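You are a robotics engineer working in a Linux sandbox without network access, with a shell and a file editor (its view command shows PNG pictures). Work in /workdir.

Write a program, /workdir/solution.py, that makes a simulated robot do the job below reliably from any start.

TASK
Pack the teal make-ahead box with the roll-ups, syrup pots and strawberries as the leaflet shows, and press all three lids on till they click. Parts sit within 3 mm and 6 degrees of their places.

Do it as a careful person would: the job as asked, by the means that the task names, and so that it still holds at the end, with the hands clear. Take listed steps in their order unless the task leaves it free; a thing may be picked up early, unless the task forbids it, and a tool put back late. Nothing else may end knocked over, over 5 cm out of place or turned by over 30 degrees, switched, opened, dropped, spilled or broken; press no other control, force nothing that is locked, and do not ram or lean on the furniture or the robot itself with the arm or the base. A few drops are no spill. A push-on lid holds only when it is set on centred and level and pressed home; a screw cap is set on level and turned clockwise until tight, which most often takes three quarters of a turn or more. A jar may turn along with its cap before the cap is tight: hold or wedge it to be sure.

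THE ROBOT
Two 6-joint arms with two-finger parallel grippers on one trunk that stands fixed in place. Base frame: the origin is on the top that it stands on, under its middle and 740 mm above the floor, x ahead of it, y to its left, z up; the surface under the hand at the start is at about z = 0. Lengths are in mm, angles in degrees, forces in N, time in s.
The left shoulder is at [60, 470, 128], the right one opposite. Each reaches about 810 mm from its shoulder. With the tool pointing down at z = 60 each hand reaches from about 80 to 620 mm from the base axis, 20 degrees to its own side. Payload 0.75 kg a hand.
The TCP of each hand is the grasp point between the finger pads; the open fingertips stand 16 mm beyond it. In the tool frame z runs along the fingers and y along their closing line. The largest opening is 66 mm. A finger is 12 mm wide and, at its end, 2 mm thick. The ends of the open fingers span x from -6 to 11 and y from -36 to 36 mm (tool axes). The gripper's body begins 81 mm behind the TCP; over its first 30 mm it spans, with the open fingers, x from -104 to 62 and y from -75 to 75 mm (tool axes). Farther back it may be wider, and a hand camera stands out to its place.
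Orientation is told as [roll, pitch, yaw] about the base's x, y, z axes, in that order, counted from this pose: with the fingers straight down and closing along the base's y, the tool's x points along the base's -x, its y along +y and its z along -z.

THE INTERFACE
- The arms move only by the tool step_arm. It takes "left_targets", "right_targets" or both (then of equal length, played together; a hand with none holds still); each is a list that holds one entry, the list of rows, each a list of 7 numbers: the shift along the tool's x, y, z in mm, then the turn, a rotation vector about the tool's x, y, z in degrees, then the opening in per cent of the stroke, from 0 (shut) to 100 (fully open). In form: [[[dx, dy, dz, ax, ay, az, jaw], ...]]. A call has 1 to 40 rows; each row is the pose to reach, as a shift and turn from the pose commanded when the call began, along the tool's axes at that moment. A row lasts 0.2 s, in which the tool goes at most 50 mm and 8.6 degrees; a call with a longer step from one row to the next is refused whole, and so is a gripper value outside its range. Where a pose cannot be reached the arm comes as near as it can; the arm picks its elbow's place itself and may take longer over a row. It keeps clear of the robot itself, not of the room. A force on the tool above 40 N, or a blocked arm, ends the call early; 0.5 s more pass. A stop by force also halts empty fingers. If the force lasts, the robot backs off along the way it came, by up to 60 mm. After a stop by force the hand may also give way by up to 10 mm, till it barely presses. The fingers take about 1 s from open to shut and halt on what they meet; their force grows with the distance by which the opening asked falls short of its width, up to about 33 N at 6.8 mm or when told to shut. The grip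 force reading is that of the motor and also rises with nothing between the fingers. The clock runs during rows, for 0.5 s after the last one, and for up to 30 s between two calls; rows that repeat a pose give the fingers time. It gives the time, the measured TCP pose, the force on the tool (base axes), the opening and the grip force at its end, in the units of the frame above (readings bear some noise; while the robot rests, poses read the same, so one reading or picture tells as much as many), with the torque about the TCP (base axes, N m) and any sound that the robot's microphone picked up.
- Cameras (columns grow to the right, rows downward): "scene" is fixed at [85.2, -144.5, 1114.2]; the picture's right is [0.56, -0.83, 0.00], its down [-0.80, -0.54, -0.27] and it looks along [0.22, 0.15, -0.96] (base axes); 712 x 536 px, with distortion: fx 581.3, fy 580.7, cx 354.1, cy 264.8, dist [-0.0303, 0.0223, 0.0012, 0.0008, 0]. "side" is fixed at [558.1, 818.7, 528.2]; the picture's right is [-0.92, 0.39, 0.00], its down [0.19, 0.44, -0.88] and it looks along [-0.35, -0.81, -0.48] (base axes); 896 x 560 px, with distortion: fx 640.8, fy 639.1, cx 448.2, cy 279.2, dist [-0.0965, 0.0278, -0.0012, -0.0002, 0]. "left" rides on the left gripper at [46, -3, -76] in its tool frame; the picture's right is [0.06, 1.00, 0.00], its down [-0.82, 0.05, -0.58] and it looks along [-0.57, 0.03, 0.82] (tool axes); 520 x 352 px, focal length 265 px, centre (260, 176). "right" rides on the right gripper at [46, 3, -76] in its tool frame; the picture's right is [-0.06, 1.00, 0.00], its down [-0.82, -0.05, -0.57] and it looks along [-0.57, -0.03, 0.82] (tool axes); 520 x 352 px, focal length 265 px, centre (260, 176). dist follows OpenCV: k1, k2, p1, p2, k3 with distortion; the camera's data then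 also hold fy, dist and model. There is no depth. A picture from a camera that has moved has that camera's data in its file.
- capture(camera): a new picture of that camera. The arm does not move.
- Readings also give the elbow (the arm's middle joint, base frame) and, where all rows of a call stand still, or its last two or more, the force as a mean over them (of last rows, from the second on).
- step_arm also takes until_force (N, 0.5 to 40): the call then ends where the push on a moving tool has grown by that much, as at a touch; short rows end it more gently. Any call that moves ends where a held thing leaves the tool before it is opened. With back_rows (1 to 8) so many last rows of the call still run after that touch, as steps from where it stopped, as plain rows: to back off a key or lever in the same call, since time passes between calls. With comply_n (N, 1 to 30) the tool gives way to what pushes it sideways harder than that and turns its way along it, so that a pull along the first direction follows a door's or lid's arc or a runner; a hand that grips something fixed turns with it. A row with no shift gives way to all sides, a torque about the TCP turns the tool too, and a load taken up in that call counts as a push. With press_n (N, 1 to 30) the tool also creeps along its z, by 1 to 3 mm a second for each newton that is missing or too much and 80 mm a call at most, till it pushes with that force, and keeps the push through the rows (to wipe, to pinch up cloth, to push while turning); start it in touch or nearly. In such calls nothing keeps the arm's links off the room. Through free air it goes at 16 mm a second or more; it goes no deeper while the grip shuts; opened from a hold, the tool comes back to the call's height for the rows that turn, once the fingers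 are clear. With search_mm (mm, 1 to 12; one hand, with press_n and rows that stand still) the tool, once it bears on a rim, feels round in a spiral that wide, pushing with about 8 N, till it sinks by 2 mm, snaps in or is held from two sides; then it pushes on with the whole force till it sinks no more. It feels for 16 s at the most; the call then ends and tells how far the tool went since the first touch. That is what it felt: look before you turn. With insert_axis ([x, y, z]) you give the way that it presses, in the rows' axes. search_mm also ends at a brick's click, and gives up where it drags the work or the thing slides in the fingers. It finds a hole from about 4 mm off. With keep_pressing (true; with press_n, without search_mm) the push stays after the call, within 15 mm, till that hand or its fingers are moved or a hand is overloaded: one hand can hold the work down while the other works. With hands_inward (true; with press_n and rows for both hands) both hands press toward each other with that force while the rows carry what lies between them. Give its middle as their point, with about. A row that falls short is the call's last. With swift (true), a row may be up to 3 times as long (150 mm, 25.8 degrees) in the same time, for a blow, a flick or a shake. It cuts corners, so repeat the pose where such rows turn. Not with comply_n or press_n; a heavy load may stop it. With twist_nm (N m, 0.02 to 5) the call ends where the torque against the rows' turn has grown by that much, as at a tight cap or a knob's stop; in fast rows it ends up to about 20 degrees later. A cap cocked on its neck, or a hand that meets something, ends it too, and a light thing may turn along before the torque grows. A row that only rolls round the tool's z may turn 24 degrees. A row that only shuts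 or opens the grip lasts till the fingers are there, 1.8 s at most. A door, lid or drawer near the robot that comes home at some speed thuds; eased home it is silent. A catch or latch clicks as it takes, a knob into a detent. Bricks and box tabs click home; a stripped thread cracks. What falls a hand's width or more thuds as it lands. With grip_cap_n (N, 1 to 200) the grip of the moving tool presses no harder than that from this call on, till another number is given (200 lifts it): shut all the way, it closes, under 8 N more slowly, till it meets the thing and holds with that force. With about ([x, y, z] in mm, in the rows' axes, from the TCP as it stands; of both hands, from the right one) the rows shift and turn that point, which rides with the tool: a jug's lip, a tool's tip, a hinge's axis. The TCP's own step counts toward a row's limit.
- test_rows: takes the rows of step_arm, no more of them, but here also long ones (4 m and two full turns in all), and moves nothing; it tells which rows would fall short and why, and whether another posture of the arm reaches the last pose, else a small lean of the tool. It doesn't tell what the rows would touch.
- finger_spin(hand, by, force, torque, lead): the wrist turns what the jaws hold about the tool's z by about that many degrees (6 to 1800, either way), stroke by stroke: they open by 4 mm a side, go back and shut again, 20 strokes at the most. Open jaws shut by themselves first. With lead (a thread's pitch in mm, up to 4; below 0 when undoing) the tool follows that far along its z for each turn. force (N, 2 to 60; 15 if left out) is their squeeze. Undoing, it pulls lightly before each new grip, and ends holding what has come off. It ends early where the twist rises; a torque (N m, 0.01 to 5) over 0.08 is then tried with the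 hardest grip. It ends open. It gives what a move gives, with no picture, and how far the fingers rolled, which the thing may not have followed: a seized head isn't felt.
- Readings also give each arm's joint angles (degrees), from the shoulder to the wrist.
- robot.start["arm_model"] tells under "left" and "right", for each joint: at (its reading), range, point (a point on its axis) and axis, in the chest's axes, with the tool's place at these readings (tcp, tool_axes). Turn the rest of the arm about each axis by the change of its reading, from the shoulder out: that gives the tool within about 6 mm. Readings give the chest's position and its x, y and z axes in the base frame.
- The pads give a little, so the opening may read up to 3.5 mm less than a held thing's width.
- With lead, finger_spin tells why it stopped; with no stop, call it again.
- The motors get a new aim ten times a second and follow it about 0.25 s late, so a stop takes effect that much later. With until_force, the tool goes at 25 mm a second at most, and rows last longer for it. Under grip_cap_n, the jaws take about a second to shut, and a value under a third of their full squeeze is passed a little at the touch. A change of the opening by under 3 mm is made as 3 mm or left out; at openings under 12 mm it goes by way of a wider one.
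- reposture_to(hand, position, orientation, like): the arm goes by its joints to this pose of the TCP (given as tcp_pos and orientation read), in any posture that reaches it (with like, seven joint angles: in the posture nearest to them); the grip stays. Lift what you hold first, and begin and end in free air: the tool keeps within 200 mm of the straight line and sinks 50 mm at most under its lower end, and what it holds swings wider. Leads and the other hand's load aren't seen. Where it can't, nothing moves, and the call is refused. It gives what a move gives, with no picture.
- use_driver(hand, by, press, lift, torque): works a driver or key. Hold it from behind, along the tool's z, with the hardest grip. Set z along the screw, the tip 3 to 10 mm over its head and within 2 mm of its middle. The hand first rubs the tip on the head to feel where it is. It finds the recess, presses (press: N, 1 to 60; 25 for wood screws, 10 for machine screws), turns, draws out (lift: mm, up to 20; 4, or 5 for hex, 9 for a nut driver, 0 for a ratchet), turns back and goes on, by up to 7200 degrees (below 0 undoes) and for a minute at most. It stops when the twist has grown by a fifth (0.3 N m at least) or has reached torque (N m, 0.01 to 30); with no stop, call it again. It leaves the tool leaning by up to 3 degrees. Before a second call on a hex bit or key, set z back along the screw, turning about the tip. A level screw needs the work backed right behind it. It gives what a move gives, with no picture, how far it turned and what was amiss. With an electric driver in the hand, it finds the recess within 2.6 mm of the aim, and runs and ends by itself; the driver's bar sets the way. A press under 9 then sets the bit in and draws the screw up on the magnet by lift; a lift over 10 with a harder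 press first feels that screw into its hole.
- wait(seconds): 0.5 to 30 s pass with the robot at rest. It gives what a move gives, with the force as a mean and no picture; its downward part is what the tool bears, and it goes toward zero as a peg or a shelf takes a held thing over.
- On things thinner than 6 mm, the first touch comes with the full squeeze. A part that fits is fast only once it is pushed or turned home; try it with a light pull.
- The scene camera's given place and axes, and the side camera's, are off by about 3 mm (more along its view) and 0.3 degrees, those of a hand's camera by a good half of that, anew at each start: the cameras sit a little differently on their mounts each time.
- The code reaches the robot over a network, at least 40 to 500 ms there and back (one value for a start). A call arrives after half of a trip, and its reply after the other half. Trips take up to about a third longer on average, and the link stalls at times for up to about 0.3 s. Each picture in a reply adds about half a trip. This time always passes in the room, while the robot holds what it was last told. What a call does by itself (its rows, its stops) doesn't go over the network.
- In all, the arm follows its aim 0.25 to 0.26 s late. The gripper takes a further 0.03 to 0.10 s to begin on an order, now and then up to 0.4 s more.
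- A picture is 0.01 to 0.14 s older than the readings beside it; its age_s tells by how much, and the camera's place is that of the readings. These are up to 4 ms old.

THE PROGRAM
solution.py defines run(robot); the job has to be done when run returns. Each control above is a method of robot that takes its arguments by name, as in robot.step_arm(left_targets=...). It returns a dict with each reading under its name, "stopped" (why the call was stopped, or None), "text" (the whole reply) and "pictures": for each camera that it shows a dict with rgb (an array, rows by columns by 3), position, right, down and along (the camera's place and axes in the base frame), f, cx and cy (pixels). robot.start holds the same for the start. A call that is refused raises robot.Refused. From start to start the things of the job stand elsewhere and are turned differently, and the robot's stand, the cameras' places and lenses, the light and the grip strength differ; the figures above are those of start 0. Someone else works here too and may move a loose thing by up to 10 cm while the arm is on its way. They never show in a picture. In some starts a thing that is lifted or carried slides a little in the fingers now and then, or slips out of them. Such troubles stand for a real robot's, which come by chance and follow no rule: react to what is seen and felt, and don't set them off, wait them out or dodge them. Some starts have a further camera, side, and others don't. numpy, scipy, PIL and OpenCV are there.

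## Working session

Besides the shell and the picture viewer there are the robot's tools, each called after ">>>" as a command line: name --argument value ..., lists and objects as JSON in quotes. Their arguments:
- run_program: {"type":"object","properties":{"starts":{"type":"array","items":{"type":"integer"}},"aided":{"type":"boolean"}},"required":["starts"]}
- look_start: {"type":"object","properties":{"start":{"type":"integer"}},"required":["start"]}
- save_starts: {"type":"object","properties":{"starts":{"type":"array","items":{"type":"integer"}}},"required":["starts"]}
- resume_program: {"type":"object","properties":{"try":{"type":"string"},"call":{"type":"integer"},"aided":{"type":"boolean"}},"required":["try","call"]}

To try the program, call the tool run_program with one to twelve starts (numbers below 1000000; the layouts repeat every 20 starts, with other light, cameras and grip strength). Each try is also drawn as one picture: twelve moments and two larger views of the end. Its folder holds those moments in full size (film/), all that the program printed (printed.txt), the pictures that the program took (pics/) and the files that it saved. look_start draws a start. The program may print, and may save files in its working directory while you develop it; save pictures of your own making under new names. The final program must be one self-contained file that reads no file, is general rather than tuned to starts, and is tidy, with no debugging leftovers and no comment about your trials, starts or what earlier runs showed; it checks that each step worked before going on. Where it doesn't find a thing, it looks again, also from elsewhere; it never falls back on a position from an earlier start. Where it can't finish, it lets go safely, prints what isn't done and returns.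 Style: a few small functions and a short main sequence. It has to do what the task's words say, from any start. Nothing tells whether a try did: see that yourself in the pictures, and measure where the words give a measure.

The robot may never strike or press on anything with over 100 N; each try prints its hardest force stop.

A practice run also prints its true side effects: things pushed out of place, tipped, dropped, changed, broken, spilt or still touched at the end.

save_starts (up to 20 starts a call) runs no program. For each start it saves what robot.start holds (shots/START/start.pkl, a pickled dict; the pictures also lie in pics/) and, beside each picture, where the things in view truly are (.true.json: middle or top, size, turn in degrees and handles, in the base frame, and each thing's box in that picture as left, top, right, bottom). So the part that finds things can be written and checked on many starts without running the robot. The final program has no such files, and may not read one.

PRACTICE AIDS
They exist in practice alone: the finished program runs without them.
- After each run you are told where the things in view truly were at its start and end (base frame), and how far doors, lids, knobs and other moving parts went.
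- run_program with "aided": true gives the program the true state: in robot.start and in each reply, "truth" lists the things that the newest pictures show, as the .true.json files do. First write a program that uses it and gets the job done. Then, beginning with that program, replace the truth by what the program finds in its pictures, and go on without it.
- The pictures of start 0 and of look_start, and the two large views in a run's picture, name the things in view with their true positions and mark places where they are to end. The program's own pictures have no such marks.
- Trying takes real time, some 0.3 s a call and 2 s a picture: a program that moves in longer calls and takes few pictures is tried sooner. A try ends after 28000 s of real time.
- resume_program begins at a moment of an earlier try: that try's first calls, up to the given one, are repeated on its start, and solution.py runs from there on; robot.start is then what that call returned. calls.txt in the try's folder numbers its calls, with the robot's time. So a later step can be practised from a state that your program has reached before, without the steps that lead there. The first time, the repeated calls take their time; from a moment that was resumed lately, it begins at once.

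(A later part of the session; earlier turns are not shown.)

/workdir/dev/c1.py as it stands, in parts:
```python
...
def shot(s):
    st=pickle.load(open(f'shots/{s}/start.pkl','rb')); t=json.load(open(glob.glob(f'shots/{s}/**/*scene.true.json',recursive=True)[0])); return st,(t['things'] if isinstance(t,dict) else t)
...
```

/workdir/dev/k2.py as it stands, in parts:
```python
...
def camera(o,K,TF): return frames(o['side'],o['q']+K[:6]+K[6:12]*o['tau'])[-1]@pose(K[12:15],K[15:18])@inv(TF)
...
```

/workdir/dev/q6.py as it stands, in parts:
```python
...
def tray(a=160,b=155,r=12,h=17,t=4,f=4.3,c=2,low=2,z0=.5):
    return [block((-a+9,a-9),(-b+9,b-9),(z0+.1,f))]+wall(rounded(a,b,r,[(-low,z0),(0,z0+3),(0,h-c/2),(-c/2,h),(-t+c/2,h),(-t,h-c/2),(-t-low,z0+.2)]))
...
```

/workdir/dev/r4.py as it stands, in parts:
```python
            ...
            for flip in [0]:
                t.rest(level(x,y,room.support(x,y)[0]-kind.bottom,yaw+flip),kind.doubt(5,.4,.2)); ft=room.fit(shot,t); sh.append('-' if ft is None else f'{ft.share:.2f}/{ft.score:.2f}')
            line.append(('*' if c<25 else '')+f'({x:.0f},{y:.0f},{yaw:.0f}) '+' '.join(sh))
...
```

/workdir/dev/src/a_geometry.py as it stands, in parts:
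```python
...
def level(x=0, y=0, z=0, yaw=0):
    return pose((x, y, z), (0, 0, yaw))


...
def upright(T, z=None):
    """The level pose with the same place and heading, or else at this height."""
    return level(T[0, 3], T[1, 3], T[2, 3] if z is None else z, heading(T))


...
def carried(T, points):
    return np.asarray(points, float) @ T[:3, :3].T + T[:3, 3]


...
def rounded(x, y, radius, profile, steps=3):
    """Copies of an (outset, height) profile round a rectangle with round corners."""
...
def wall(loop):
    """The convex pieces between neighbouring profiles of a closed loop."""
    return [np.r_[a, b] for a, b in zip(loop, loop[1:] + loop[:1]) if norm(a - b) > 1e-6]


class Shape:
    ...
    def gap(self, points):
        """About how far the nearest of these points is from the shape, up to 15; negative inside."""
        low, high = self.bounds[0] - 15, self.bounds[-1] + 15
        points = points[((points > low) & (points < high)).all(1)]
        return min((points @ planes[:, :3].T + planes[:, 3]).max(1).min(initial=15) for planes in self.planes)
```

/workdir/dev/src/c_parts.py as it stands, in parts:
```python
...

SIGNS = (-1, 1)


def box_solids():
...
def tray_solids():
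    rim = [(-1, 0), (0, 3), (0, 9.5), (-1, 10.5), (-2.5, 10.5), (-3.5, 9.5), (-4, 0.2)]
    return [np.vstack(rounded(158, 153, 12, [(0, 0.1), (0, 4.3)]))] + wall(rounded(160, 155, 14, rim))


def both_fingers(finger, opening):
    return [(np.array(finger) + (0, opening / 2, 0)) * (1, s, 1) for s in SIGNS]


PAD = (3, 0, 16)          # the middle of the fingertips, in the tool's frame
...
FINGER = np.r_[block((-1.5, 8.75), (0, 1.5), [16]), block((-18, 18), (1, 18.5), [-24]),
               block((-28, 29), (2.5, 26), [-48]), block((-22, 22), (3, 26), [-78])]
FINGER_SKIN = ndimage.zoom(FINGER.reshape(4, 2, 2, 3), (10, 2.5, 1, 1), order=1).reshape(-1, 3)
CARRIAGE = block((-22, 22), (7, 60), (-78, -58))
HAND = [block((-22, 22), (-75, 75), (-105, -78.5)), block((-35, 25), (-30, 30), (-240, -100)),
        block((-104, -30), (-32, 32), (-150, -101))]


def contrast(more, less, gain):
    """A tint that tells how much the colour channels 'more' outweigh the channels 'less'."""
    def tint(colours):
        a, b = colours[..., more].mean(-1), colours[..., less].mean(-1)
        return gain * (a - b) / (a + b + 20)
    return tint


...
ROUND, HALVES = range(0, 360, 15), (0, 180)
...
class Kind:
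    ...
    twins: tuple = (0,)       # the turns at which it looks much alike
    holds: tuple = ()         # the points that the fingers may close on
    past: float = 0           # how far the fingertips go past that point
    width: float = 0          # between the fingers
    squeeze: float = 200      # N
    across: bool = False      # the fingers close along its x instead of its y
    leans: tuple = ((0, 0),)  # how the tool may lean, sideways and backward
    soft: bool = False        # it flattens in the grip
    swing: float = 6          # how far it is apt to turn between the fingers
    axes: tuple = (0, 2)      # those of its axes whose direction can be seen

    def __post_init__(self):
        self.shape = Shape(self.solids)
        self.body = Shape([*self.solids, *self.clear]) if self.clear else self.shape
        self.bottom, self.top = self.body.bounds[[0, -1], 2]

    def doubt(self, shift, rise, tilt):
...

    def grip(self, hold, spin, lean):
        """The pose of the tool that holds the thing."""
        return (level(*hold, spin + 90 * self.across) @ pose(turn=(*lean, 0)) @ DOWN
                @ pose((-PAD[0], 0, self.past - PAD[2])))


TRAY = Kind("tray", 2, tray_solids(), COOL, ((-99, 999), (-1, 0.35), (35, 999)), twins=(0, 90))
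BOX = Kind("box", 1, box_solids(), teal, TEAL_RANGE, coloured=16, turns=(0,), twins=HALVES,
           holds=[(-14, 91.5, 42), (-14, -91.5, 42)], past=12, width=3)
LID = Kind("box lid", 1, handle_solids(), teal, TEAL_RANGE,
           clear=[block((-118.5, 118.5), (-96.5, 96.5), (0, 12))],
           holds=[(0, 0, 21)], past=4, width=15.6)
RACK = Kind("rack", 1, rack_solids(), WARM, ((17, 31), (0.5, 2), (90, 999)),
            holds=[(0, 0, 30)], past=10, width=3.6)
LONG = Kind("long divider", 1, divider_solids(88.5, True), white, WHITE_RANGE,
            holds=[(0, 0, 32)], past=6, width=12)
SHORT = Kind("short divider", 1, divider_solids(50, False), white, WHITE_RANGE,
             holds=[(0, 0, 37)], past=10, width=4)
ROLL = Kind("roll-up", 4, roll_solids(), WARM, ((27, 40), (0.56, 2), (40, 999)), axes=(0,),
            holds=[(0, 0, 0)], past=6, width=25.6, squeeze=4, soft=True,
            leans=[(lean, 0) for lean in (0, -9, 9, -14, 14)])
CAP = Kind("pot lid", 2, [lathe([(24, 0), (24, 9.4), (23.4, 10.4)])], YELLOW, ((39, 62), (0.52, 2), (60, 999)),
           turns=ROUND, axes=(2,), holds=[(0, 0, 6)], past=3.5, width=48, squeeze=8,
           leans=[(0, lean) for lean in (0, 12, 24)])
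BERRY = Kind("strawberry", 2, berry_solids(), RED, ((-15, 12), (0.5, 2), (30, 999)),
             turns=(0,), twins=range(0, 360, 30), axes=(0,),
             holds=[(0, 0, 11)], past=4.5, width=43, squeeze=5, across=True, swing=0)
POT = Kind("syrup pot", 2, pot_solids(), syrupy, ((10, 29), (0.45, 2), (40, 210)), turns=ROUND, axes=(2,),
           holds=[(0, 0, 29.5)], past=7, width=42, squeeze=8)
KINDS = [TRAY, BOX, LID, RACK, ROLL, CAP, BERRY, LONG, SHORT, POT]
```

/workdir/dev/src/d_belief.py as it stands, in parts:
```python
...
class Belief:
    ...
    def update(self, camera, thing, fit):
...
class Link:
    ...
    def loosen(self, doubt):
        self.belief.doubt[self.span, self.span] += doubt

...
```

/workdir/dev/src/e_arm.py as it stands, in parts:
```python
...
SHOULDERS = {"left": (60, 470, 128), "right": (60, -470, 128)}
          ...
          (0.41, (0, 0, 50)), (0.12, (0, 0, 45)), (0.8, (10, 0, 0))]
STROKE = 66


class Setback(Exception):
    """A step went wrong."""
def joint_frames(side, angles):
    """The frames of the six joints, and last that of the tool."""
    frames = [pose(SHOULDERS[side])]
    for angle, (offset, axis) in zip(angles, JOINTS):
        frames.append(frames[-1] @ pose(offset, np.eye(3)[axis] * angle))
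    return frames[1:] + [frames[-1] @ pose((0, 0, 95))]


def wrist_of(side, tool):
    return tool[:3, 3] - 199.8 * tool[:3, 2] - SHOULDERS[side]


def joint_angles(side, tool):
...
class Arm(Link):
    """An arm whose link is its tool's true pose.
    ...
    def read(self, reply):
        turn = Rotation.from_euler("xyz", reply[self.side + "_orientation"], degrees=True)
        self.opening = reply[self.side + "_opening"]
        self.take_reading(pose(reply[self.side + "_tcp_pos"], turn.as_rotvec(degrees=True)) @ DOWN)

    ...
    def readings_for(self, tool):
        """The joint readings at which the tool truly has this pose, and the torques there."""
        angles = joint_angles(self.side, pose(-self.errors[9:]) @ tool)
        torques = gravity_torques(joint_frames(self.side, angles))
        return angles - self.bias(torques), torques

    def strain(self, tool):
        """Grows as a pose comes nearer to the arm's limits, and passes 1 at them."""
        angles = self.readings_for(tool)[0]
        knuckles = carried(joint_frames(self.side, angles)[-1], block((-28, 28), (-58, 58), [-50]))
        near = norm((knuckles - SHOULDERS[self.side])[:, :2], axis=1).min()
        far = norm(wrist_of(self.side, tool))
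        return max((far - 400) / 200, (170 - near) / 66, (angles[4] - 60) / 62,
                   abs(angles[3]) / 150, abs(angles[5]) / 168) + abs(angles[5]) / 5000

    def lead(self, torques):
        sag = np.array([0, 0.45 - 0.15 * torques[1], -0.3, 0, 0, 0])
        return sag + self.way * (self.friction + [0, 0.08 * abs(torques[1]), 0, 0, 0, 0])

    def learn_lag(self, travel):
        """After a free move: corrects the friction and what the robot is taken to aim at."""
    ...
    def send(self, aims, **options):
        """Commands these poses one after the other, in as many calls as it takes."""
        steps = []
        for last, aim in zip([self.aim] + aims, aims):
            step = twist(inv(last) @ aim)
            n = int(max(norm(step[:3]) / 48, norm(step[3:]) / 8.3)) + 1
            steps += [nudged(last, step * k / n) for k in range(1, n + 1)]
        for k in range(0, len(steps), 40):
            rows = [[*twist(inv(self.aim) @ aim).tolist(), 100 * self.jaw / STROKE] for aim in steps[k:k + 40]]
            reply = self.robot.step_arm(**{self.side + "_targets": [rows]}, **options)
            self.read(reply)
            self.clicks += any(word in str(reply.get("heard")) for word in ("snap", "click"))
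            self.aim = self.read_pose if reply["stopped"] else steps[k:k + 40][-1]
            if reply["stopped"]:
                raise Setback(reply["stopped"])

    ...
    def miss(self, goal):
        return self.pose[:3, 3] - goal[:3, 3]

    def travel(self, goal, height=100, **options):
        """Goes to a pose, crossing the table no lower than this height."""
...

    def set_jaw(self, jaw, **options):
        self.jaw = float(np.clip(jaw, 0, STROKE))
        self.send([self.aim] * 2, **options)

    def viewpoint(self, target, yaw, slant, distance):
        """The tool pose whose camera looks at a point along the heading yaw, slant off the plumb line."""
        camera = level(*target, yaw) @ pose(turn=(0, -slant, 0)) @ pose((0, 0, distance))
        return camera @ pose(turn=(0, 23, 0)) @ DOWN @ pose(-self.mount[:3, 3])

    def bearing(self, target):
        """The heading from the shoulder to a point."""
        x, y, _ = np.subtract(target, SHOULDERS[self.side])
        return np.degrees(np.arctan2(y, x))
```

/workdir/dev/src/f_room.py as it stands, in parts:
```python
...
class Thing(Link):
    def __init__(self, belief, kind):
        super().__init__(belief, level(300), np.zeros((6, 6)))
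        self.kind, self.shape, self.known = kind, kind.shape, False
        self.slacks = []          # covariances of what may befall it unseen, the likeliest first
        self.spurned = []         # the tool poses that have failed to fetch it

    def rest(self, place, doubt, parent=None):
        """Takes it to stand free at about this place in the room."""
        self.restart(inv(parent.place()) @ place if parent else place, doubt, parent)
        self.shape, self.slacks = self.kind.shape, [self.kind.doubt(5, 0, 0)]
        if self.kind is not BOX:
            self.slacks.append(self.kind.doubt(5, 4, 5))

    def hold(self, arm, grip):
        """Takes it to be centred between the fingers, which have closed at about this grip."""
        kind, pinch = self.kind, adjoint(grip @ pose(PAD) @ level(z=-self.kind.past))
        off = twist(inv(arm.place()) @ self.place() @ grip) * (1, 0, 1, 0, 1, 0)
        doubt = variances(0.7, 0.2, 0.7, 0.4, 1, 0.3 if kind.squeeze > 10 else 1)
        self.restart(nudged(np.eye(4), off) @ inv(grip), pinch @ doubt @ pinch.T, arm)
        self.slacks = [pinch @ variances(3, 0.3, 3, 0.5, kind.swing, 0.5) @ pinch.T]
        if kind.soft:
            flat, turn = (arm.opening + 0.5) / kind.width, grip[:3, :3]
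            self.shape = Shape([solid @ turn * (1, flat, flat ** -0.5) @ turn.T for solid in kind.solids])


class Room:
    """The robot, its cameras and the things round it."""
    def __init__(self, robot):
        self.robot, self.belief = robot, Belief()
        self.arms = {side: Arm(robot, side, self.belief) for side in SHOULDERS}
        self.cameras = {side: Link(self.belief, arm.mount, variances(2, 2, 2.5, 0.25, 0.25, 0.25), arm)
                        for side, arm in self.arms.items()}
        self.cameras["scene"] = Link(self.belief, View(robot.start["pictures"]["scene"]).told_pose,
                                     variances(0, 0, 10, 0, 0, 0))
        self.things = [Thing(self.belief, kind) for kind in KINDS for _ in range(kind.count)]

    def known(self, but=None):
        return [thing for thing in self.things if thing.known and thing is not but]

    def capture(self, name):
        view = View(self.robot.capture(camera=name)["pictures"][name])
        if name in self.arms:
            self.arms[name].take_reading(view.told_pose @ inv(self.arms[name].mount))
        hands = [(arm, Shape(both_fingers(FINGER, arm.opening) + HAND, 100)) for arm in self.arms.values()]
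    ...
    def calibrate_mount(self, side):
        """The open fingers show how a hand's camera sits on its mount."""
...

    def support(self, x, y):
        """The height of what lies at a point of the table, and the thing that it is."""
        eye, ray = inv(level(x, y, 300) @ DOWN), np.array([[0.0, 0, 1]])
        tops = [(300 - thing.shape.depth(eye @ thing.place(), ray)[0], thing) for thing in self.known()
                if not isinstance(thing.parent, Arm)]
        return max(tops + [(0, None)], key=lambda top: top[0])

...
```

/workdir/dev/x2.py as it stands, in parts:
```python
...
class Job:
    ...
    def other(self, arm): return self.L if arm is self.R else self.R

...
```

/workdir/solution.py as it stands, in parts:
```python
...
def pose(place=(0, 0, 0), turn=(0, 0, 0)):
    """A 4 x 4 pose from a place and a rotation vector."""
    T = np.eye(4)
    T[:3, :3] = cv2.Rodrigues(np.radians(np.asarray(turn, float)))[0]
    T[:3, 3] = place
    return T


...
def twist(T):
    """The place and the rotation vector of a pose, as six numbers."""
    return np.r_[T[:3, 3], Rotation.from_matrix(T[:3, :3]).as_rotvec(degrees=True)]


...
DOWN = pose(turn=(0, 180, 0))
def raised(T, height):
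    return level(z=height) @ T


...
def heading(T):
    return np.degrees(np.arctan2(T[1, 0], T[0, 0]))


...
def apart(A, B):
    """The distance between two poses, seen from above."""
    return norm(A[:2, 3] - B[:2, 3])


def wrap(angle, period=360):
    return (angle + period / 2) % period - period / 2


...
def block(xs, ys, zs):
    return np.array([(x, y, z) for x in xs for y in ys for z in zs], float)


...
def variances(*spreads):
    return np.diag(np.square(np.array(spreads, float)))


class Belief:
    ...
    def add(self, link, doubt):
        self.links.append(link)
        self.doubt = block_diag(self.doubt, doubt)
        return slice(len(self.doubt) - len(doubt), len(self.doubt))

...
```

View /workdir/w/s.png

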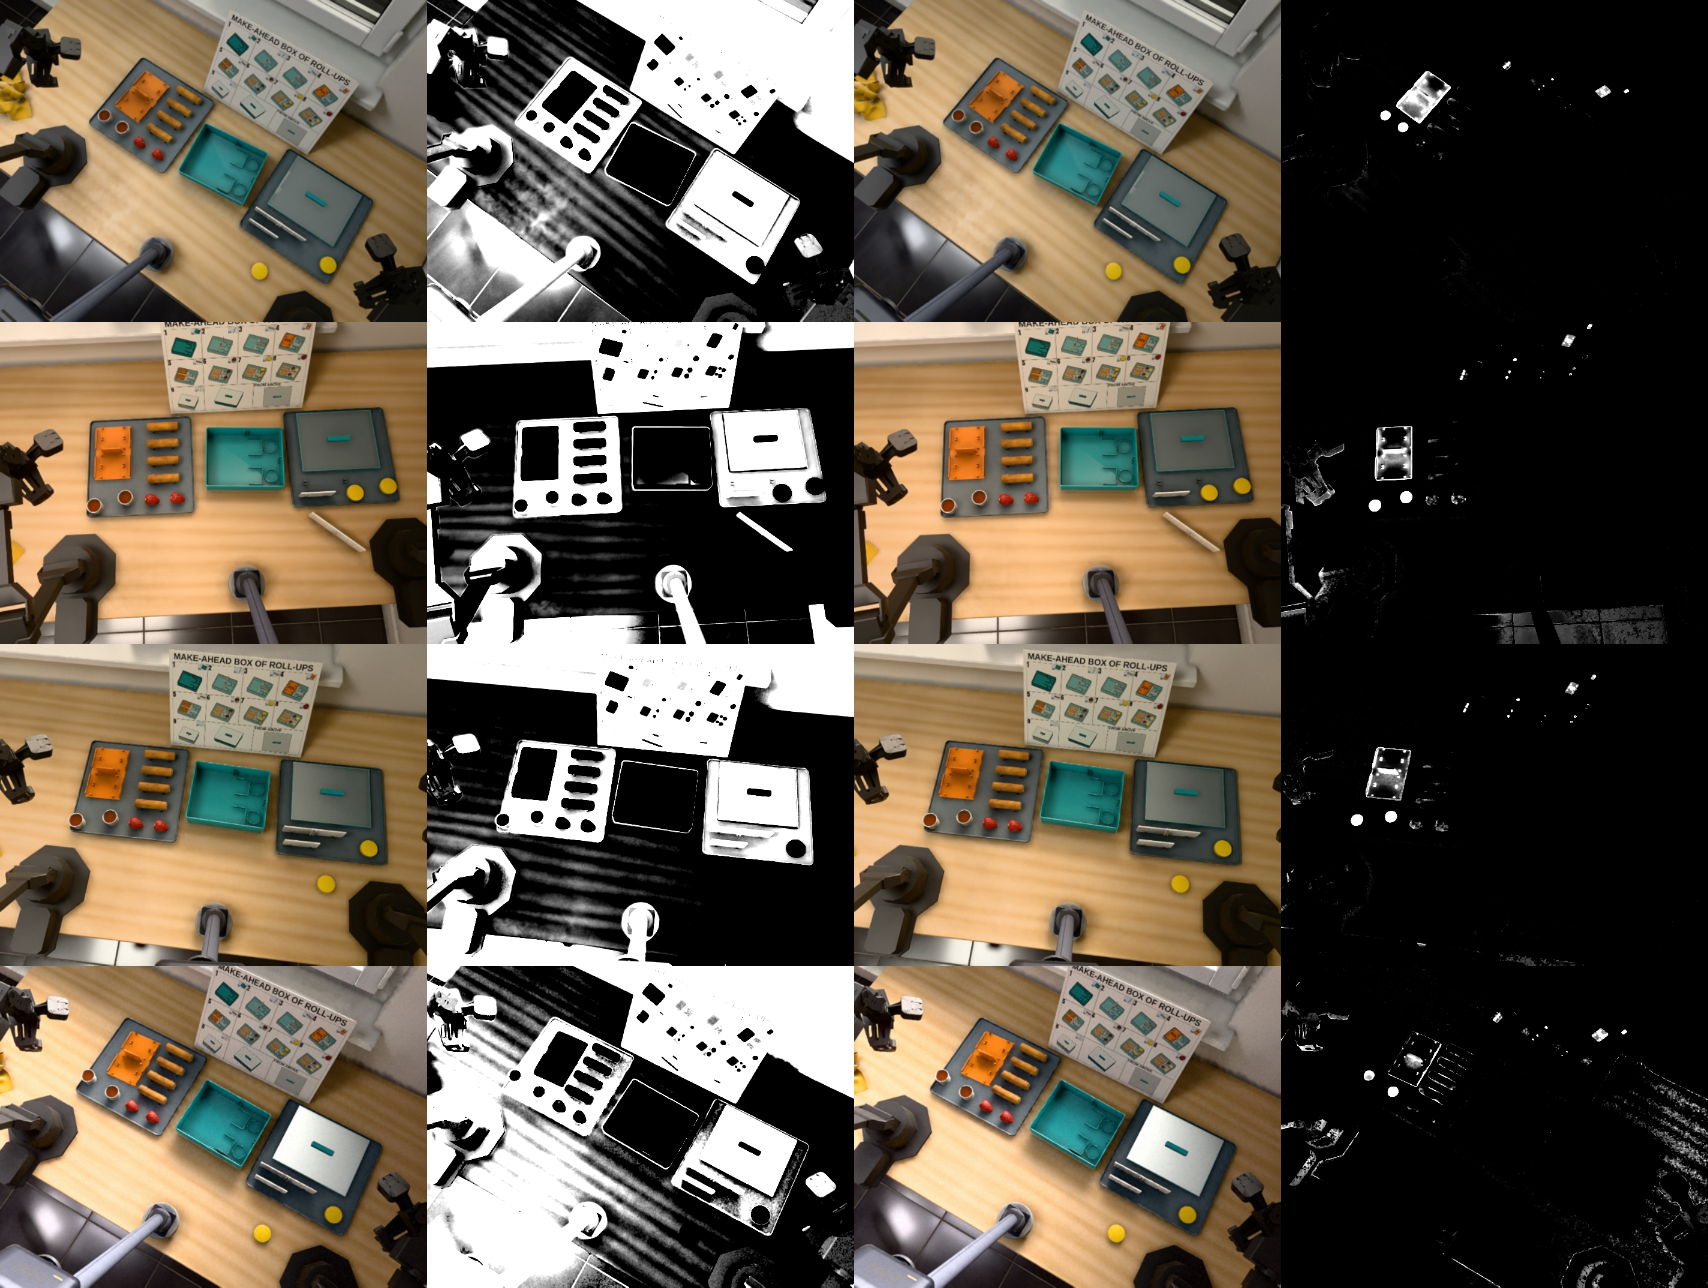

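```bash
cd /workdir; python3 - <<'E'
p='dev/src/c_parts.py'; s=open(p).read()
s=s.replace("""    return [np.vstack(rounded(158, 153, 12, [(0, 0.1), (0, 4.3)]))] + wall(rounded(160, 155, 14, rim))""",
"""    return wall(rounded(160, 155, 14, rim)) + [np.vstack(rounded(158, 153, 12, [(0, 0.1), (0, 4.3)]))]""")
s=s.replace("""((-99, 999), (-1, 0.35), (35, 999)), twins=(0, 90))""","""((-99, 999), (-1, 0.35), (35, 999)), coloured=16, twins=(0, 90))""")
open(p,'w').write(s)
p='dev/src/f_room.py'; s=open(p).read()
old=s[s.index("    def support(self, x, y):"):]
new='''    def floor(self, x, y):
        """The height of the tray or table at a point."""
        trays = [thing for thing in self.known() if thing.kind is TRAY]
        on_tray = any(TRAY.shape.gap(carried(inv(tray.place()), [(x, y, 2)])) < 0 for tray in trays)
        return TRAY_FLOOR * on_tray

    def clearance(self, points, *but):
        """How near these points come to the things in the room."""
        return min([thing.kind.body.gap(carried(inv(thing.place()), points))
                    for thing in self.known() if thing not in but], default=15)

    def seek(self, shot, thing, places):
        """Tries a lost thing at each of these places and keeps the one that fits best."""
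        kind, last, found = thing.kind, thing.place(), []
        doubt = kind.doubt(5, 2.5 if kind is ROLL else 0.4, 0.2)
        for x, y, yaw in places:
            z = self.floor(x, y) * (1.7 if kind is ROLL else 1) - kind.bottom
            thing.rest(level(x, y, z, yaw), doubt)
            fit = self.fit(shot, thing)
            if fit and max(fit.share, fit.score) > 0.55:
                place = upright(shot.camera.place() @ fit.pose, z)
                if not any(thing.overlaps(place, other) for other in self.known()):
                    found.append((fit.score, place, fit))
        if not found:
            thing.rest(last, doubt)
            return False
        _, place, fit = max(found, key=lambda entry: entry[0])
        thing.rest(place, doubt)
        if shot.camera.parent:
            thing.loosen(kind.doubt(30, 0, 0))
            self.belief.update(shot.camera, thing, fit)
        thing.known = True
        return True
'''
s=s.replace(old,new)
s=s.replace('''    def hold(self, arm, grip):''','''    def overlaps(self, place, other):
        """Whether at this place its middle would be within another thing's bounds."""
        if other.kind is TRAY and self.kind is not TRAY:
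            return False
        middle = carried(inv(other.place()) @ place, self.shape.bounds.mean(0))
        return (abs(middle - other.kind.body.bounds.mean(0)) < np.ptp(other.kind.body.bounds, axis=0) / 2 + 5).all()

    def hold(self, arm, grip):''')
open(p,'w').write(s)
p='dev/src/c_parts.py'; s=open(p).read()
s=s.replace("SIGNS = (-1, 1)\n","SIGNS = (-1, 1)\nTRAY_FLOOR = 4.3\n").replace("[(0, 0.1), (0, 4.3)]","[(0, 0.1), (0, TRAY_FLOOR)]")
open(p,'w').write(s)
E
sed -i 's/room.support(x,y)\[0\]/room.floor(x,y)/' dev/r4.py
time python3 dev/r2.py
```

```text
011_start0 11.8s ['strawberry ERR [-1. -2.] -5', 'strawberry ERR [-1. -1.] -5']
011_start1 11.6s []
014_start23 10.1s []
014_start24 10.8s []
014_start25 10.8s ['strawberry ERR [ 1. -0.] -5', 'strawberry ERR [ 1. -1.] -5']
014_start26 10.7s ['box ERR [7. 9.] 0', 'strawberry ERR [-3.  1.] -8']
014_start28 9.7s ['strawberry ERR [ 0. -2.] -10', 'strawberry ERR [-0. -2.] -10']
014_start30 9.3s []
real	1m25.328s
user	1m41.549s
sys	0m0.940s
```

```bash
cd /workdir; python3 - <<'E'
p='dev/src/c_parts.py'; s=open(p).read()
old=s[s.index("FINGER_SKIN = "):s.index("def contrast")]
new='''HAND = [block((-22, 22), (-75, 75), (-105, -78.5)), block((-35, 25), (-30, 30), (-240, -100)),
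        block((-104, -30), (-32, 32), (-150, -101))]
CAMERA = block((30, 70), (-24, 24), (-100, -62))
FINGER_SKIN = ndimage.zoom(FINGER.reshape(4, 2, 2, 3), (10, 2.5, 1, 1), order=1).reshape(-1, 3)
HAND_SKIN = ndimage.zoom(np.reshape(HAND + [CAMERA], (4, 2, 2, 2, 3)), (1, 3, 3, 1, 1), order=1).reshape(-1, 3)


'''
s=s.replace(old,new)
s=s.replace("""    swing: float = 6          # how far it is apt to turn between the fingers""",
"""    swing: tuple = (0.5, 6, 0.5)    # how far it is apt to turn between the fingers, in the tool's axes""")
s=s.replace("past=12, width=3)","past=12, width=3, swing=(3, 3, 1))").replace("across=True, swing=0)","across=True, swing=(1, 0, 1))")
s=s.replace('''    def grip(self, hold, spin, lean):
        """The pose of the tool that holds the thing."""
        return (level(*hold, spin + 90 * self.across) @ pose(turn=(*lean, 0)) @ DOWN
                @ pose((-PAD[0], 0, self.past - PAD[2])))
''','''    def grips(self):
        """The poses in which the tool can hold it, apart from those that its symmetry gives."""
        spins = HALVES if len(self.turns) == 1 else [0]
        return [level(*hold, spin + 90 * self.across) @ pose(turn=(*lean, 0)) @ DOWN
                @ pose((-PAD[0], 0, self.past - PAD[2]))
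                for hold, spin, lean in product(self.holds, spins, self.leans)]

    def fills(self, opening):
        """Whether fingers that have shut to this opening hold it."""
        return max(1.5, self.width - 8) < opening < self.width + 3
''')
open(p,'w').write(s)

p='dev/src/e_arm.py'; s=open(p).read()
old=s[s.index("    def strain(self, tool):"):s.index("    def lead(self")]
new='''    def strain(self, tool):
        """Grows as a pose comes nearer to the arm's limits, the trunk or a side wall; 1 is too near."""
        angles = self.readings_for(tool)[0]
        frames, shoulder = joint_frames(self.side, angles), SHOULDERS[self.side]
        knuckles = carried(frames[-1], block((-28, 28), (-58, 58), [-50]))
        return max((norm(wrist_of(self.side, tool)) - 400) / 200,
                   (170 - norm((knuckles - shoulder)[:, :2], axis=1).min()) / 66,
                   (105 - norm(carried(tool, HAND_SKIN)[:, :2], axis=1).min()) / 50,
                   (abs(carried(frames[1], (0, 0, 300))[1]) - abs(shoulder[1])) / 110,
                   (angles[4] - 60) / 62, abs(angles[3]) / 150, abs(angles[5]) / 168)

'''
s=s.replace(old,new)
s=s.replace('''            reply = self.robot.step_arm(**{self.side + "_targets": [rows]}, **options)
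''','''            try:
                reply = self.robot.step_arm(**{self.side + "_targets": [rows]}, **options)
            except self.robot.Refused as reason:
                raise Setback(reason) from reason
''')
old=s[s.index("    def viewpoint(self"):]
new='''    def viewpoint(self, target, yaw, slant, distance):
        """The tool pose whose camera looks at a point along the heading yaw, slant off the plumb line."""
        camera = level(*target, yaw) @ pose(turn=(0, -slant, 0)) @ pose((0, 0, distance))
        return camera @ pose(turn=(0, 23, 0)) @ DOWN @ pose(-self.mount[:3, 3])

    def overview(self, target, swerve=0, slant=30, distance=320):
        """An easy viewpoint on a point, about this far round from the line from the shoulder to it."""
        x, y, _ = np.subtract(target, SHOULDERS[self.side])
        yaw = np.degrees(np.arctan2(y, x)) + swerve
        return min((self.viewpoint(target, yaw + more, slant, distance) for more in (0, -30, 30, -70, 70)),
                   key=lambda tool: max(self.strain(tool), 0.8))

    def park(self):
        out = np.sign(SHOULDERS[self.side][1])
        self.travel(level(250, 490 * out, 250, -50 * out) @ DOWN)
'''
s=s.replace(old,new)
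open(p,'w').write(s)

p='dev/src/f_room.py'; s=open(p).read()
s=s.replace("variances(3, 0.3, 3, 0.5, kind.swing, 0.5)","variances(3, 0.3, 3, *kind.swing)")
s=s.replace("if other.kind is TRAY and self.kind is not TRAY:","if other.parent is self or other.kind is TRAY and self.kind is not TRAY:")
s=s.replace('''        self.things = [Thing(self.belief, kind) for kind in KINDS for _ in range(kind.count)]
''','''        self.things = [Thing(self.belief, kind) for kind in KINDS for _ in range(kind.count)]
        self.box = next(thing for thing in self.things if thing.kind is BOX)

    def other(self, arm):
        return next(other for other in self.arms.values() if other is not arm)

    def load(self, arm):
        return next((thing for thing in self.things if thing.parent is arm), None)
''')
s=s.replace('''    def overlaps(self''','''    def lose(self):
        self.rest(self.place(), np.zeros((6, 6)))
        self.known = False

    def span_z(self):
        """The heights of its lowest and its highest point."""
        heights = carried(self.place(), np.vstack(self.kind.body.corners))[:, 2]
        return heights.min(), heights.max()

    def overlaps(self''')
open(p,'w').write(s)
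E
cat > dev/src/g_job.py <<'E'


# ---------------------------------------------------------------- finding

STATIONS = [(x, y, 10) for x, y in product((380, 200), (-340, -110, 110, 340))]


def visit(room, arm, target, *focus, **view):
    """Looks at a point with a hand's camera, the other hand being out of the way."""
    other, tool = room.other(arm), arm.overview(target, **view)
    if apart(other.pose, tool) < 280 and not room.load(other):
        other.park()
    arm.jaw = STROKE
    arm.travel(tool)
    room.look(arm.side, *focus)


def find(room, thing):
    """Seeks a lost thing: where it was, then from above, then all over the table."""
    last = (*thing.place()[:2, 3], 10)
    free = [arm for arm in room.arms.values() if not room.load(arm)]
    for target in [last, None, *sorted(STATIONS, key=lambda station: norm(np.subtract(station, last)))]:
        if thing.known:
            return
        if target:
            visit(room, min(free, key=lambda arm: arm.strain(arm.overview(target))), target, thing)
        else:
            for arm in free:
                arm.park()
            room.look("scene", thing)
    if not thing.known:
        raise Setback(f"the {thing.kind.name} is nowhere to be seen")


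def survey(room):
    """Finds the things and calibrates each arm by looking at them from several sides."""
    for arm in room.arms.values():
        arm.park()
        room.calibrate_mount(arm.side)
    room.look("scene", *room.things)
    find(room, room.box)
    for arm in room.arms.values():
        middle = carried(room.box.place(), (0, 0, 30))
        for swerve, slant, distance in ((0, 35, 320), (-40, 42, 290), (40, 42, 290)):
            visit(room, arm, middle, room.box, swerve=swerve, slant=slant, distance=distance)
        visit(room, arm, middle * (1, 1, 0) + np.multiply(SHOULDERS[arm.side], (0, 0.65, 0)))
        arm.park()


# ---------------------------------------------------------------- planning

CARRY = 68                # how high the underside of a carried thing is


@dataclass(eq=False)
class Seat:
    """Where a part belongs, on the part in the seat base or else on the table."""

    kind: Kind
    base: object
    pose: np.ndarray
    meet: float           # from this far above it, the part may touch something
    drop: float = -2      # this far above it, the part is let go
    snaps: bool = False
    thing: Thing = None
    tries: int = 0
    done: bool = False

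    def place(self):
        return upright(self.base.thing.place(), 0) @ self.pose if self.base else self.pose

    def tool(self, turn, height=0):
        """The pose of the tool that holds the part here."""
        return raised(self.place() @ level(yaw=turn) @ inv(self.thing.pose), height)

    def offset(self):
        """How far the part is off: sideways, upward at its highest end, and in angle."""
        kind, T = self.kind, inv(self.place()) @ self.thing.place()
        cosine = max(min(level(yaw=turn)[:3, k] @ T[:3, k] for k in kind.axes) for turn in kind.turns)
        ends = kind.shape.bounds[-1, :2] * (1, 2 in kind.axes)
        return np.array([norm(T[:2, 3]), T[2, 3] + abs(T[2, :2]) @ ends, np.degrees(np.arccos(min(cosine, 1)))])

    def filled(self):
        limits = np.minimum(np.add((1.9, 2.2, 4), 0.4 * self.tries), (3, 3.5, 6)) if self.base else (15, 6, 10)
        return (self.offset() < limits).all()


def free_spot(room):
    """The place for the box, clear of other things, where both hands reach it best."""
    floor = block(np.linspace(-122, 122, 30), np.linspace(-100, 100, 24), [7])
    spots = [level(x, y, 0, -90) for x, y in product(range(175, 330, 10), range(-65, 130, 10))]
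    return min(spots, key=lambda spot: apart(spot, level(195, 5)) - 20 * min(room.clearance(carried(spot, floor), room.box), 10))


def elbow_room(room, thing, tool, jaw):
    """How near the hand comes to the neighbours of a thing."""
    return room.clearance(carried(tool, np.vstack(both_fingers(FINGER_SKIN, jaw) + [HAND_SKIN])), thing)


def jaw_for(room, thing, tool):
    """The widest opening round a thing that its neighbours allow."""
    jaws = np.minimum(thing.kind.width + np.array([16, 12, 9, 6]), STROKE)
    gaps = np.array([elbow_room(room, thing, tool, jaw) for jaw in jaws])
    return jaws[np.argmax(gaps >= min(2, gaps.max() - 0.3))]


def awkwardness(room, arm, thing, tool):
    strain = max(arm.strain(tool), arm.strain(raised(tool, 65)))
    if strain > 1.3:
        return 10 * strain
    return strain ** 4 + 0.15 * max(0, 5 - elbow_room(room, thing, tool, thing.kind.width + 9))


def swerve_cost(arm, A, B):
    """A small cost for how far the wrist rolls between two tool poses."""
    return abs(joint_angles(arm.side, A)[5] - joint_angles(arm.side, B)[5]) / 1500


def plan(room, seat):
    """The arm and the grip that suit both where the part is and where it goes."""
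    thing, options = seat.thing, []
    for arm, grip in product(room.arms.values(), seat.kind.grips()):
        grips = [level(yaw=turn) @ grip for turn in seat.kind.turns]
        ends = [(awkwardness(room, arm, thing, seat.place() @ grip), seat.place() @ grip) for grip in grips]
        ends = sorted(ends, key=lambda end: end[0])[:4]
        for grip in grips:
            tool = upright(thing.place()) @ grip
            cost = awkwardness(room, arm, thing, tool) + min(c + swerve_cost(arm, tool, end) for c, end in ends)
            cost += apart(tool, arm.pose) / 2000 + swerve_cost(arm, arm.pose, tool) / 2
            cost += 0.3 * sum(norm(twist(inv(tool) @ failed)) < 20 for failed in thing.spurned)
            options.append((cost, arm, grip))
    return min(options, key=lambda option: option[0])[1:]


# ---------------------------------------------------------------- handling

def backed(tool, height):
    """The tool drawn back along its axis till its tips are at least this high."""
    return tool @ pose((0, 0, max(0, height - carried(tool, PAD)[2]) / tool[2, 2]))


def watch(room, arm, seat, busy=None):
    """Posts a hand where it sees a seat from the side, or parks it if the other one is busy there."""
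    post = arm.viewpoint((*seat.place()[:2, 3], 50), -110 * np.sign(SHOULDERS[arm.side][1]), 55, 350)
    arm.jaw = STROKE
    if busy is not None and apart(post, busy) < 200:
        arm.park()
    elif norm(arm.miss(post)) > 25:
        arm.travel(post)


def inspect(room, arms, *things):
    """Measures things with these hands' cameras; a loose one that none of them sees is lost."""
    looks = [room.look(arm.side, *things) for arm in arms]
    for thing in things:
        if not any(seen[thing] for seen in looks):
            if not isinstance(thing.parent, Arm):
                thing.lose()
            raise Setback(f"the {thing.kind.name} is not where it was")


def approach(room, arm, seat, grip):
    """Brings the open hand over a part and measures it."""
    thing = seat.thing
    hover = backed(upright(thing.place()) @ grip, thing.span_z()[1] + 85)
    watch(room, room.other(arm), seat, hover)
    arm.jaw = STROKE
    arm.travel(min(hover @ pose((35, 0, 0)), hover, key=lambda tool: max(arm.strain(tool), 0.9)))
    inspect(room, [arm], thing)
    arm.move(backed(upright(thing.place()) @ grip, max(CARRY, thing.span_z()[1] + 18)))
    inspect(room, [arm, room.other(arm)] if thing.parent else [arm], thing)


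def take(room, arm, thing, grip):
    """Closes the hand on the thing below it and lifts it a little."""
    tool = upright(thing.place()) @ grip
    thing.spurned.append(tool)
    arm.set_jaw(jaw_for(room, thing, tool))
    arm.move(backed(tool, thing.span_z()[1] + 5), pace=10)
    arm.move(tool, pace=6, touch=True)
    if norm(arm.miss(tool)) > 4.5:
        raise Setback(f"the fingers do not get round the {thing.kind.name}")
    arm.set_jaw(0, grip_cap_n=thing.kind.squeeze)
    if not thing.kind.fills(arm.opening):
        raise Setback(f"the fingers have missed the {thing.kind.name}")
    thing.spurned.pop()
    thing.origin = upright(thing.place())
    thing.hold(arm, grip)
    arm.move(raised(arm.pose, 25), pace=6, touch=True)
    room.look(arm.side, thing)


def wiggle(arm, goal, radius):
    """Circles the tips round a goal, by the wrist alone."""
    angles = np.arange(1, 13) * np.pi / 5
    sizes = np.degrees(radius / 240) * np.r_[0.5, np.ones(9), 0.5, 0]
    turns = sizes[:, None] * np.c_[np.sin(angles), np.cos(angles), 2 * np.sin(1.5 * angles)]
    arm.move(*[goal @ pose((0, 0, -WRIST)) @ pose(turn=turn) @ pose((0, 0, WRIST)) for turn in turns], touch=True)


def carry(room, arm, seat):
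    """Brings the part in a hand just over its seat; gives the turn in which it will go in."""
    thing, arms = seat.thing, [room.other(arm), arm]
    turn = min(seat.kind.turns, key=lambda turn: awkwardness(room, arm, thing, seat.tool(turn))
               + swerve_cost(arm, arm.pose, seat.tool(turn)))
    top = CARRY - seat.pose[2, 3] - seat.kind.bottom
    arm.move(raised(arm.pose, max(0, CARRY - thing.span_z()[0])), pace=10, touch=True)
    arm.move(seat.tool(turn, top), pace=15)
    watch(room, arms[0], seat)
    inspect(room, arms, *{thing, room.box})
    for height in (seat.meet + 14, seat.meet + 4):
        arm.move(seat.tool(turn, min(height, top)), pace=6)
    inspect(room, arms, *{thing, room.box})
    return turn


def insert(room, arm, seat, turn):
    """Lowers the part in a hand into its seat, wiggling it where it catches."""
    thing, arms = seat.thing, [room.other(arm), arm]
    arm.move(seat.tool(turn, seat.meet + 2), pace=3, touch=True)
    for radius in (0, 1, 1.8, 2.6, 3.4):
        goal = seat.tool(turn, max(seat.meet - 8, seat.drop))
        if radius:
            wiggle(arm, goal, radius)
        else:
            arm.move(goal, pace=3, touch=True)
        inspect(room, arms, thing)
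        if seat.offset()[1] < seat.meet - 2.5:
            arm.move(seat.tool(turn, seat.drop), pace=4, touch=True)
            return
    raise Setback(f"the {seat.kind.name} does not go in")


def let_go(room, arm, thing, fall=0):
    """Opens the fingers round a thing and draws them back."""
    arm.set_jaw(jaw_for(room, thing, arm.pose))
    if thing is room.box:
        thing.rest(upright(thing.place(), 0), BOX.doubt(3, 0.3, 0.15))
    else:
        thing.rest(raised(thing.place(), -fall), thing.kind.doubt(1.5, 1.5, 1.5), room.box)
    arm.move(backed(arm.pose, max(CARRY, thing.span_z()[1] + 18)), pace=8, touch=True)


def press(room, arm, seat):
    """Presses on the middle of a lid with the shut fingers; tells whether it clicked."""
    lid, clicks = seat.thing, arm.clicks
    tools = [level(*carried(lid.place(), (0, 0, lid.kind.top)), yaw) @ DOWN @ pose(-np.array(PAD)) for yaw in ROUND]
    tool = min(tools, key=lambda tool: max(arm.strain(tool), 0.7) + swerve_cost(arm, arm.pose, tool)
               - elbow_room(room, lid, tool, 8) / 50)
    arm.jaw = 8
    arm.move(backed(tool, lid.span_z()[1] + 40))
    arm.move(raised(tool, 4), pace=6)
    arm.move(raised(tool, -3), pace=3, touch=True)
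    for force in (20, 26, 30):
        if arm.clicks == clicks:
            arm.send([arm.aim] * 25, press_n=force)
    arm.draw_back(80)
    return arm.clicks > clicks


def recover(room):
    """After a setback: notes what has left the fingers, and gets the empty hands clear."""
    for arm in room.arms.values():
        thing = room.load(arm)
        if thing:
            arm.set_jaw(0)
            if thing.kind.fills(arm.opening):
                continue
            thing.lose()
        if carried(arm.pose, PAD)[2] < CARRY + 30:
            if arm.jaw == 0:
                arm.set_jaw(arm.opening + 9)
            arm.draw_back(70)


def attempt(room, seat):
    """Takes the next step toward filling a seat."""
    thing = seat.thing
    find(room, room.box)
    find(room, thing)
    arm = thing.parent
    if not isinstance(arm, Arm):
        arm, grip = plan(room, seat)
        approach(room, arm, seat, grip)
        if seat.filled():
            seat.done = not seat.snaps or press(room, arm, seat)
            if seat.done:
                return
            arm, grip = plan(room, seat)
            approach(room, arm, seat, grip)
        take(room, arm, thing, grip)
    seat.tries += 1
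    insert(room, arm, seat, carry(room, arm, seat))
    let_go(room, arm, thing, max(seat.drop, 0))


def fill(room, seat, taken):
    """Gets a part that isn't taken into a seat, trying again after setbacks."""
    spare = [thing for thing in room.things if thing.kind is seat.kind and thing not in taken]
    seat.thing = min(spare, key=lambda thing: (not thing.known, apart(thing.place(), seat.place())))
    for _ in range(10):
        try:
            attempt(room, seat)
        except Setback as trouble:
            print("Setback:", trouble)
            recover(room)
        if seat.done:
            return
    raise Setback(f"the {seat.kind.name} could not be put in place")


# ---------------------------------------------------------------- the job

def leaflet():
    """The seats in the leaflet's order."""
    box = Seat(BOX, None, level(), 10)
    rack = Seat(RACK, box, level(-54, 0, 3), 53)
    pots = [Seat(POT, box, level(83.5, y, 3), 8) for y in (47, -47)]
    return [box, Seat(LONG, box, level(9, 0, 3, 90), 39.5), Seat(SHORT, box, level(61.5, 0, 3), 39.5), rack,
            *[Seat(ROLL, rack, level(0, y, 18.8), 10) for y in (64.15, -64.15, 26.1, -26.1)],
            *pots, *[Seat(CAP, pot, level(z=29), 7, snaps=True) for pot in pots],
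            *[Seat(BERRY, box, level(36.8, y, 3, 90), 10, drop=4) for y in (47, -47)],
            Seat(LID, box, level(z=47.5), 8.5, snaps=True)]


def finish(room):
    """Sets down whatever is still held where it was taken from, and parks the hands."""
    for arm in room.arms.values():
        thing = room.load(arm)
        try:
            if thing:
                arm.travel(thing.origin @ inv(thing.pose), arm.pose[2, 3] + CARRY - thing.span_z()[0], pace=10, touch=True)
                let_go(room, arm, thing)
            arm.park()
        except Setback as trouble:
            print("Setback:", trouble)


def run(robot):
    room, seats = Room(robot), leaflet()
    try:
        survey(room)
        seats[0].pose = free_spot(room)
        for seat in seats:
            fill(room, seat, [other.thing for other in seats])
    except Setback as trouble:
        print("Stopped:", trouble)
    finish(room)
    undone = [seat.kind.name for seat in seats if not seat.done]
    print("Not done: " + ", ".join(undone) if undone else "The box is packed and its three lids have clicked.")
E
python3 - <<'E'
p='/workdir/dev/src/e_arm.py'; s=open(p).read()
s=s.replace("STROKE = 66\n","WRIST = 199.8             # from the wrist's middle to the TCP\nSTROKE = 66\n").replace("- 199.8 * tool","- WRIST * tool")
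s=s.replace('''    def set_jaw(self''','''    def draw_back(self, distance):
        """Backs out of a contact along the tool's axis, and finds out what the robot then aims at."""
        self.send([self.aim @ pose((0, 0, -distance * part / 6)) for part in (1, 2, 3, 4, 5, 6, 6)])
        self.way[1:3] = -1
        self.learn_lag(300)

    def set_jaw(self''')
open(p,'w').write(s)
p='/workdir/dev/src/f_room.py'; s=open(p).read()
s=s.replace("""        self.spurned = []  ""","""        self.origin = None        # where it was taken from
        self.spurned = []  """)
open(p,'w').write(s)
E
cat > dev/dbg.py <<'E'


# ================================================================ development only
import os, pickle, time, builtins, traceback
np.set_printoptions(precision=2, suppress=True, linewidth=200)
NAMES = {'make-ahead box': BOX, 'long divider': LONG, 'short divider': SHORT, 'roll-up rack': RACK, 'french toast roll-up': ROLL,
         'syrup pot': POT, 'syrup pot lid': CAP, 'garnish strawberry': BERRY, 'make-ahead box lid': LID}
DBG = dict(n=0, log=[], fits=[], truth=None, room=None, calls=0, reply=None)
LOGF = open('trace.txt', 'w')
def say(*a, **k): builtins.print(*a, file=LOGF, **k); LOGF.flush()
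def print(*a): builtins.print(*a); say('\nPRINT', *a)
def truth_of(r):
    t = r.get('truth')
    return None if t is None else (t['things'] if isinstance(t, dict) else t)
def true_pose(t):
    k = NAMES[t['name']]
    return level(t['centre'][0], t['centre'][1], t['centre'][2] - (k.top + k.bottom) / 2, t['yaw'])
def show(T): return '(%.1f %.1f %.1f | %.1f tilt %.1f)' % (*T[:3, 3], heading(T), np.degrees(np.arccos(min(1, abs(T[2, 2])))))
class Spy:
    def __init__(s, r): s.r = r; s.Refused = r.Refused; s.start = r.start
    def step_arm(s, **k):
        DBG['calls'] += 1; DBG['reply'] = s.r.step_arm(**k); return DBG['reply']
    def capture(s, camera):
        DBG['calls'] += 1; r = s.r.capture(camera=camera); DBG['truth'] = truth_of(r); DBG['pic'] = r['pictures'][camera]; return r
_send = Arm.send
def send(self, aims, **o):
    try: _send(self, aims, **o)
    finally:
        r = DBG['reply']; s = self.side
        extra = [l for l in r['text'].split('\n') if l and not l.startswith(('left_', 'right_', 'chest', 'clock', 'left joints', 'right joints'))]
        say(f"\n  #{DBG['calls']} t={r['clock']:.0f} {s[0]} {show(self.pose)} o{self.opening} F{r[s + '_contact_force']} g{r[s + '_grasp_force']}", o or '', r['stopped'] or '', extra or '', end='')
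        DBG['log'].append(dict(kind='move', side=s, r={k: v for k, v in r.items() if k not in ('pictures', 'truth')}, aim=self.aim, way=self.way.copy(), pose=self.pose))
Arm.send = send
_move = Arm.move
def move(self, *goals, **o):
    _move(self, *goals, **o); say(' miss', self.miss(goals[-1]).round(1), end=''); DBG['log'][-1]['goal'] = goals[-1]; DBG['log'][-1]['opt'] = o
Arm.move = move
_measure = Room.measure
def measure(self, shot, thing, slacks=()):
    before = thing.place(); ok = _measure(self, shot, thing, slacks)
    if ok is not None or slacks: DBG['fits'].append((thing, ok, twist(inv(before) @ thing.place()), bool(slacks)))
    return ok
Room.measure = measure
_look = Room.look
def look(self, name, *a, **k):
    DBG['fits'] = []; t0 = time.process_time(); lost = [t for t in a if not t.known]; out = _look(self, name, *a, **k); DBG['n'] += 1
    cam = self.cameras[name]; txt = []
    for thing, ok, d, focus in DBG['fits']:
        s = f"{'*' * focus}{thing.kind.name}{'' if ok else ' NO' if ok is not None else ' HIDDEN'}"
        if abs(d).max() > 1.2: s += ' d' + str(d.round(1))
        c = [true_pose(t) for t in DBG['truth'] or [] if NAMES.get(t['name']) is thing.kind]
        if c and ok:
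            P = thing.place(); T = min(c, key=lambda T: norm(T[:3, 3] - P[:3, 3])); e = P[:3, 3] - T[:3, 3]
            y = 0 if thing.kind.turns is ROUND else wrap(heading(P) - heading(T), 360 / len(thing.kind.turns))
            if abs(e).max() > 3 or abs(y) > 2.5: s += ' ERR(%.1f %.1f %.1f|%.1f)' % (*e, y)
        if s != thing.kind.name: txt.append(s)
    txt += [f"SOUGHT {t.kind.name} {show(t.place()) if t.known else 'MISSING'}" for t in lost]
    say(f"\nLOOK {DBG['n']} #{DBG['calls']} {name} {time.process_time() - t0:.1f}s:", '; '.join(txt), end='')
    ok, jpg = cv2.imencode('.png', DBG['pic']['rgb'][:, :, ::-1])
    DBG['log'].append(dict(kind='look', n=DBG['n'], name=name, png=jpg, pic={k: v for k, v in DBG['pic'].items() if k != 'rgb'}, cam=cam.place(), truth=DBG['truth'],
                           things=[(t.kind.name, t.place(), t.parent.side if isinstance(t.parent, Arm) else None, {f[0]: f[1] for f in DBG['fits']}.get(t)) for t in self.known()],
                           arms={s: (a.place(), a.opening, a.angles, a.errors, self.cameras[s].pose) for s, a in self.arms.items()}))
    return out
Room.look = look
def _wrap(name):
    f = globals()[name]
    def g(*a, **k):
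        say(f"\n-- {name}", *[x.kind.name for x in a if isinstance(x, (Seat, Thing))], *[x.side for x in a if isinstance(x, Arm)], end='')
        return f(*a, **k)
    globals()[name] = g
for _n in ('fill', 'approach', 'take', 'carry', 'insert', 'let_go', 'press', 'recover'): _wrap(_n)
_filled = Seat.filled
def filled(self):
    ok = _filled(self); say(f"\nCHECK {self.kind.name} {ok} offset {self.offset()} tries {self.tries} rel {twist(inv(self.place()) @ self.thing.place()).round(1)}", end='')
    B = [true_pose(t) for t in DBG['truth'] or [] if t['name'] == 'make-ahead box']
    c = [t for t in DBG['truth'] or [] if NAMES.get(t['name']) is self.kind]
    if B and c and self.base and self.tries:
        t = min(c, key=lambda t: norm(t['centre'] - self.thing.place()[:3, 3])); say(' TRUE in box', show(inv(B[0]) @ true_pose(t)), t['tilt'], end='')
    return ok
Seat.filled = filled
_run = run
def run(robot):
    try: _run(Spy(robot))
    except Exception: print(traceback.format_exc())
    finally: pickle.dump(DBG['log'], open('log.pkl', 'wb'))
E
cat dev/src/*.py dev/dbg.py > solution.py; python3 -c "
import os; os.chdir('/tmp'); exec(open('/workdir/solution.py').read())"; df -h /workdir | tail -1; du -sh runs
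```

```text
/dev/vda        252G  2.1G   80G   3% /
449M	runs
```

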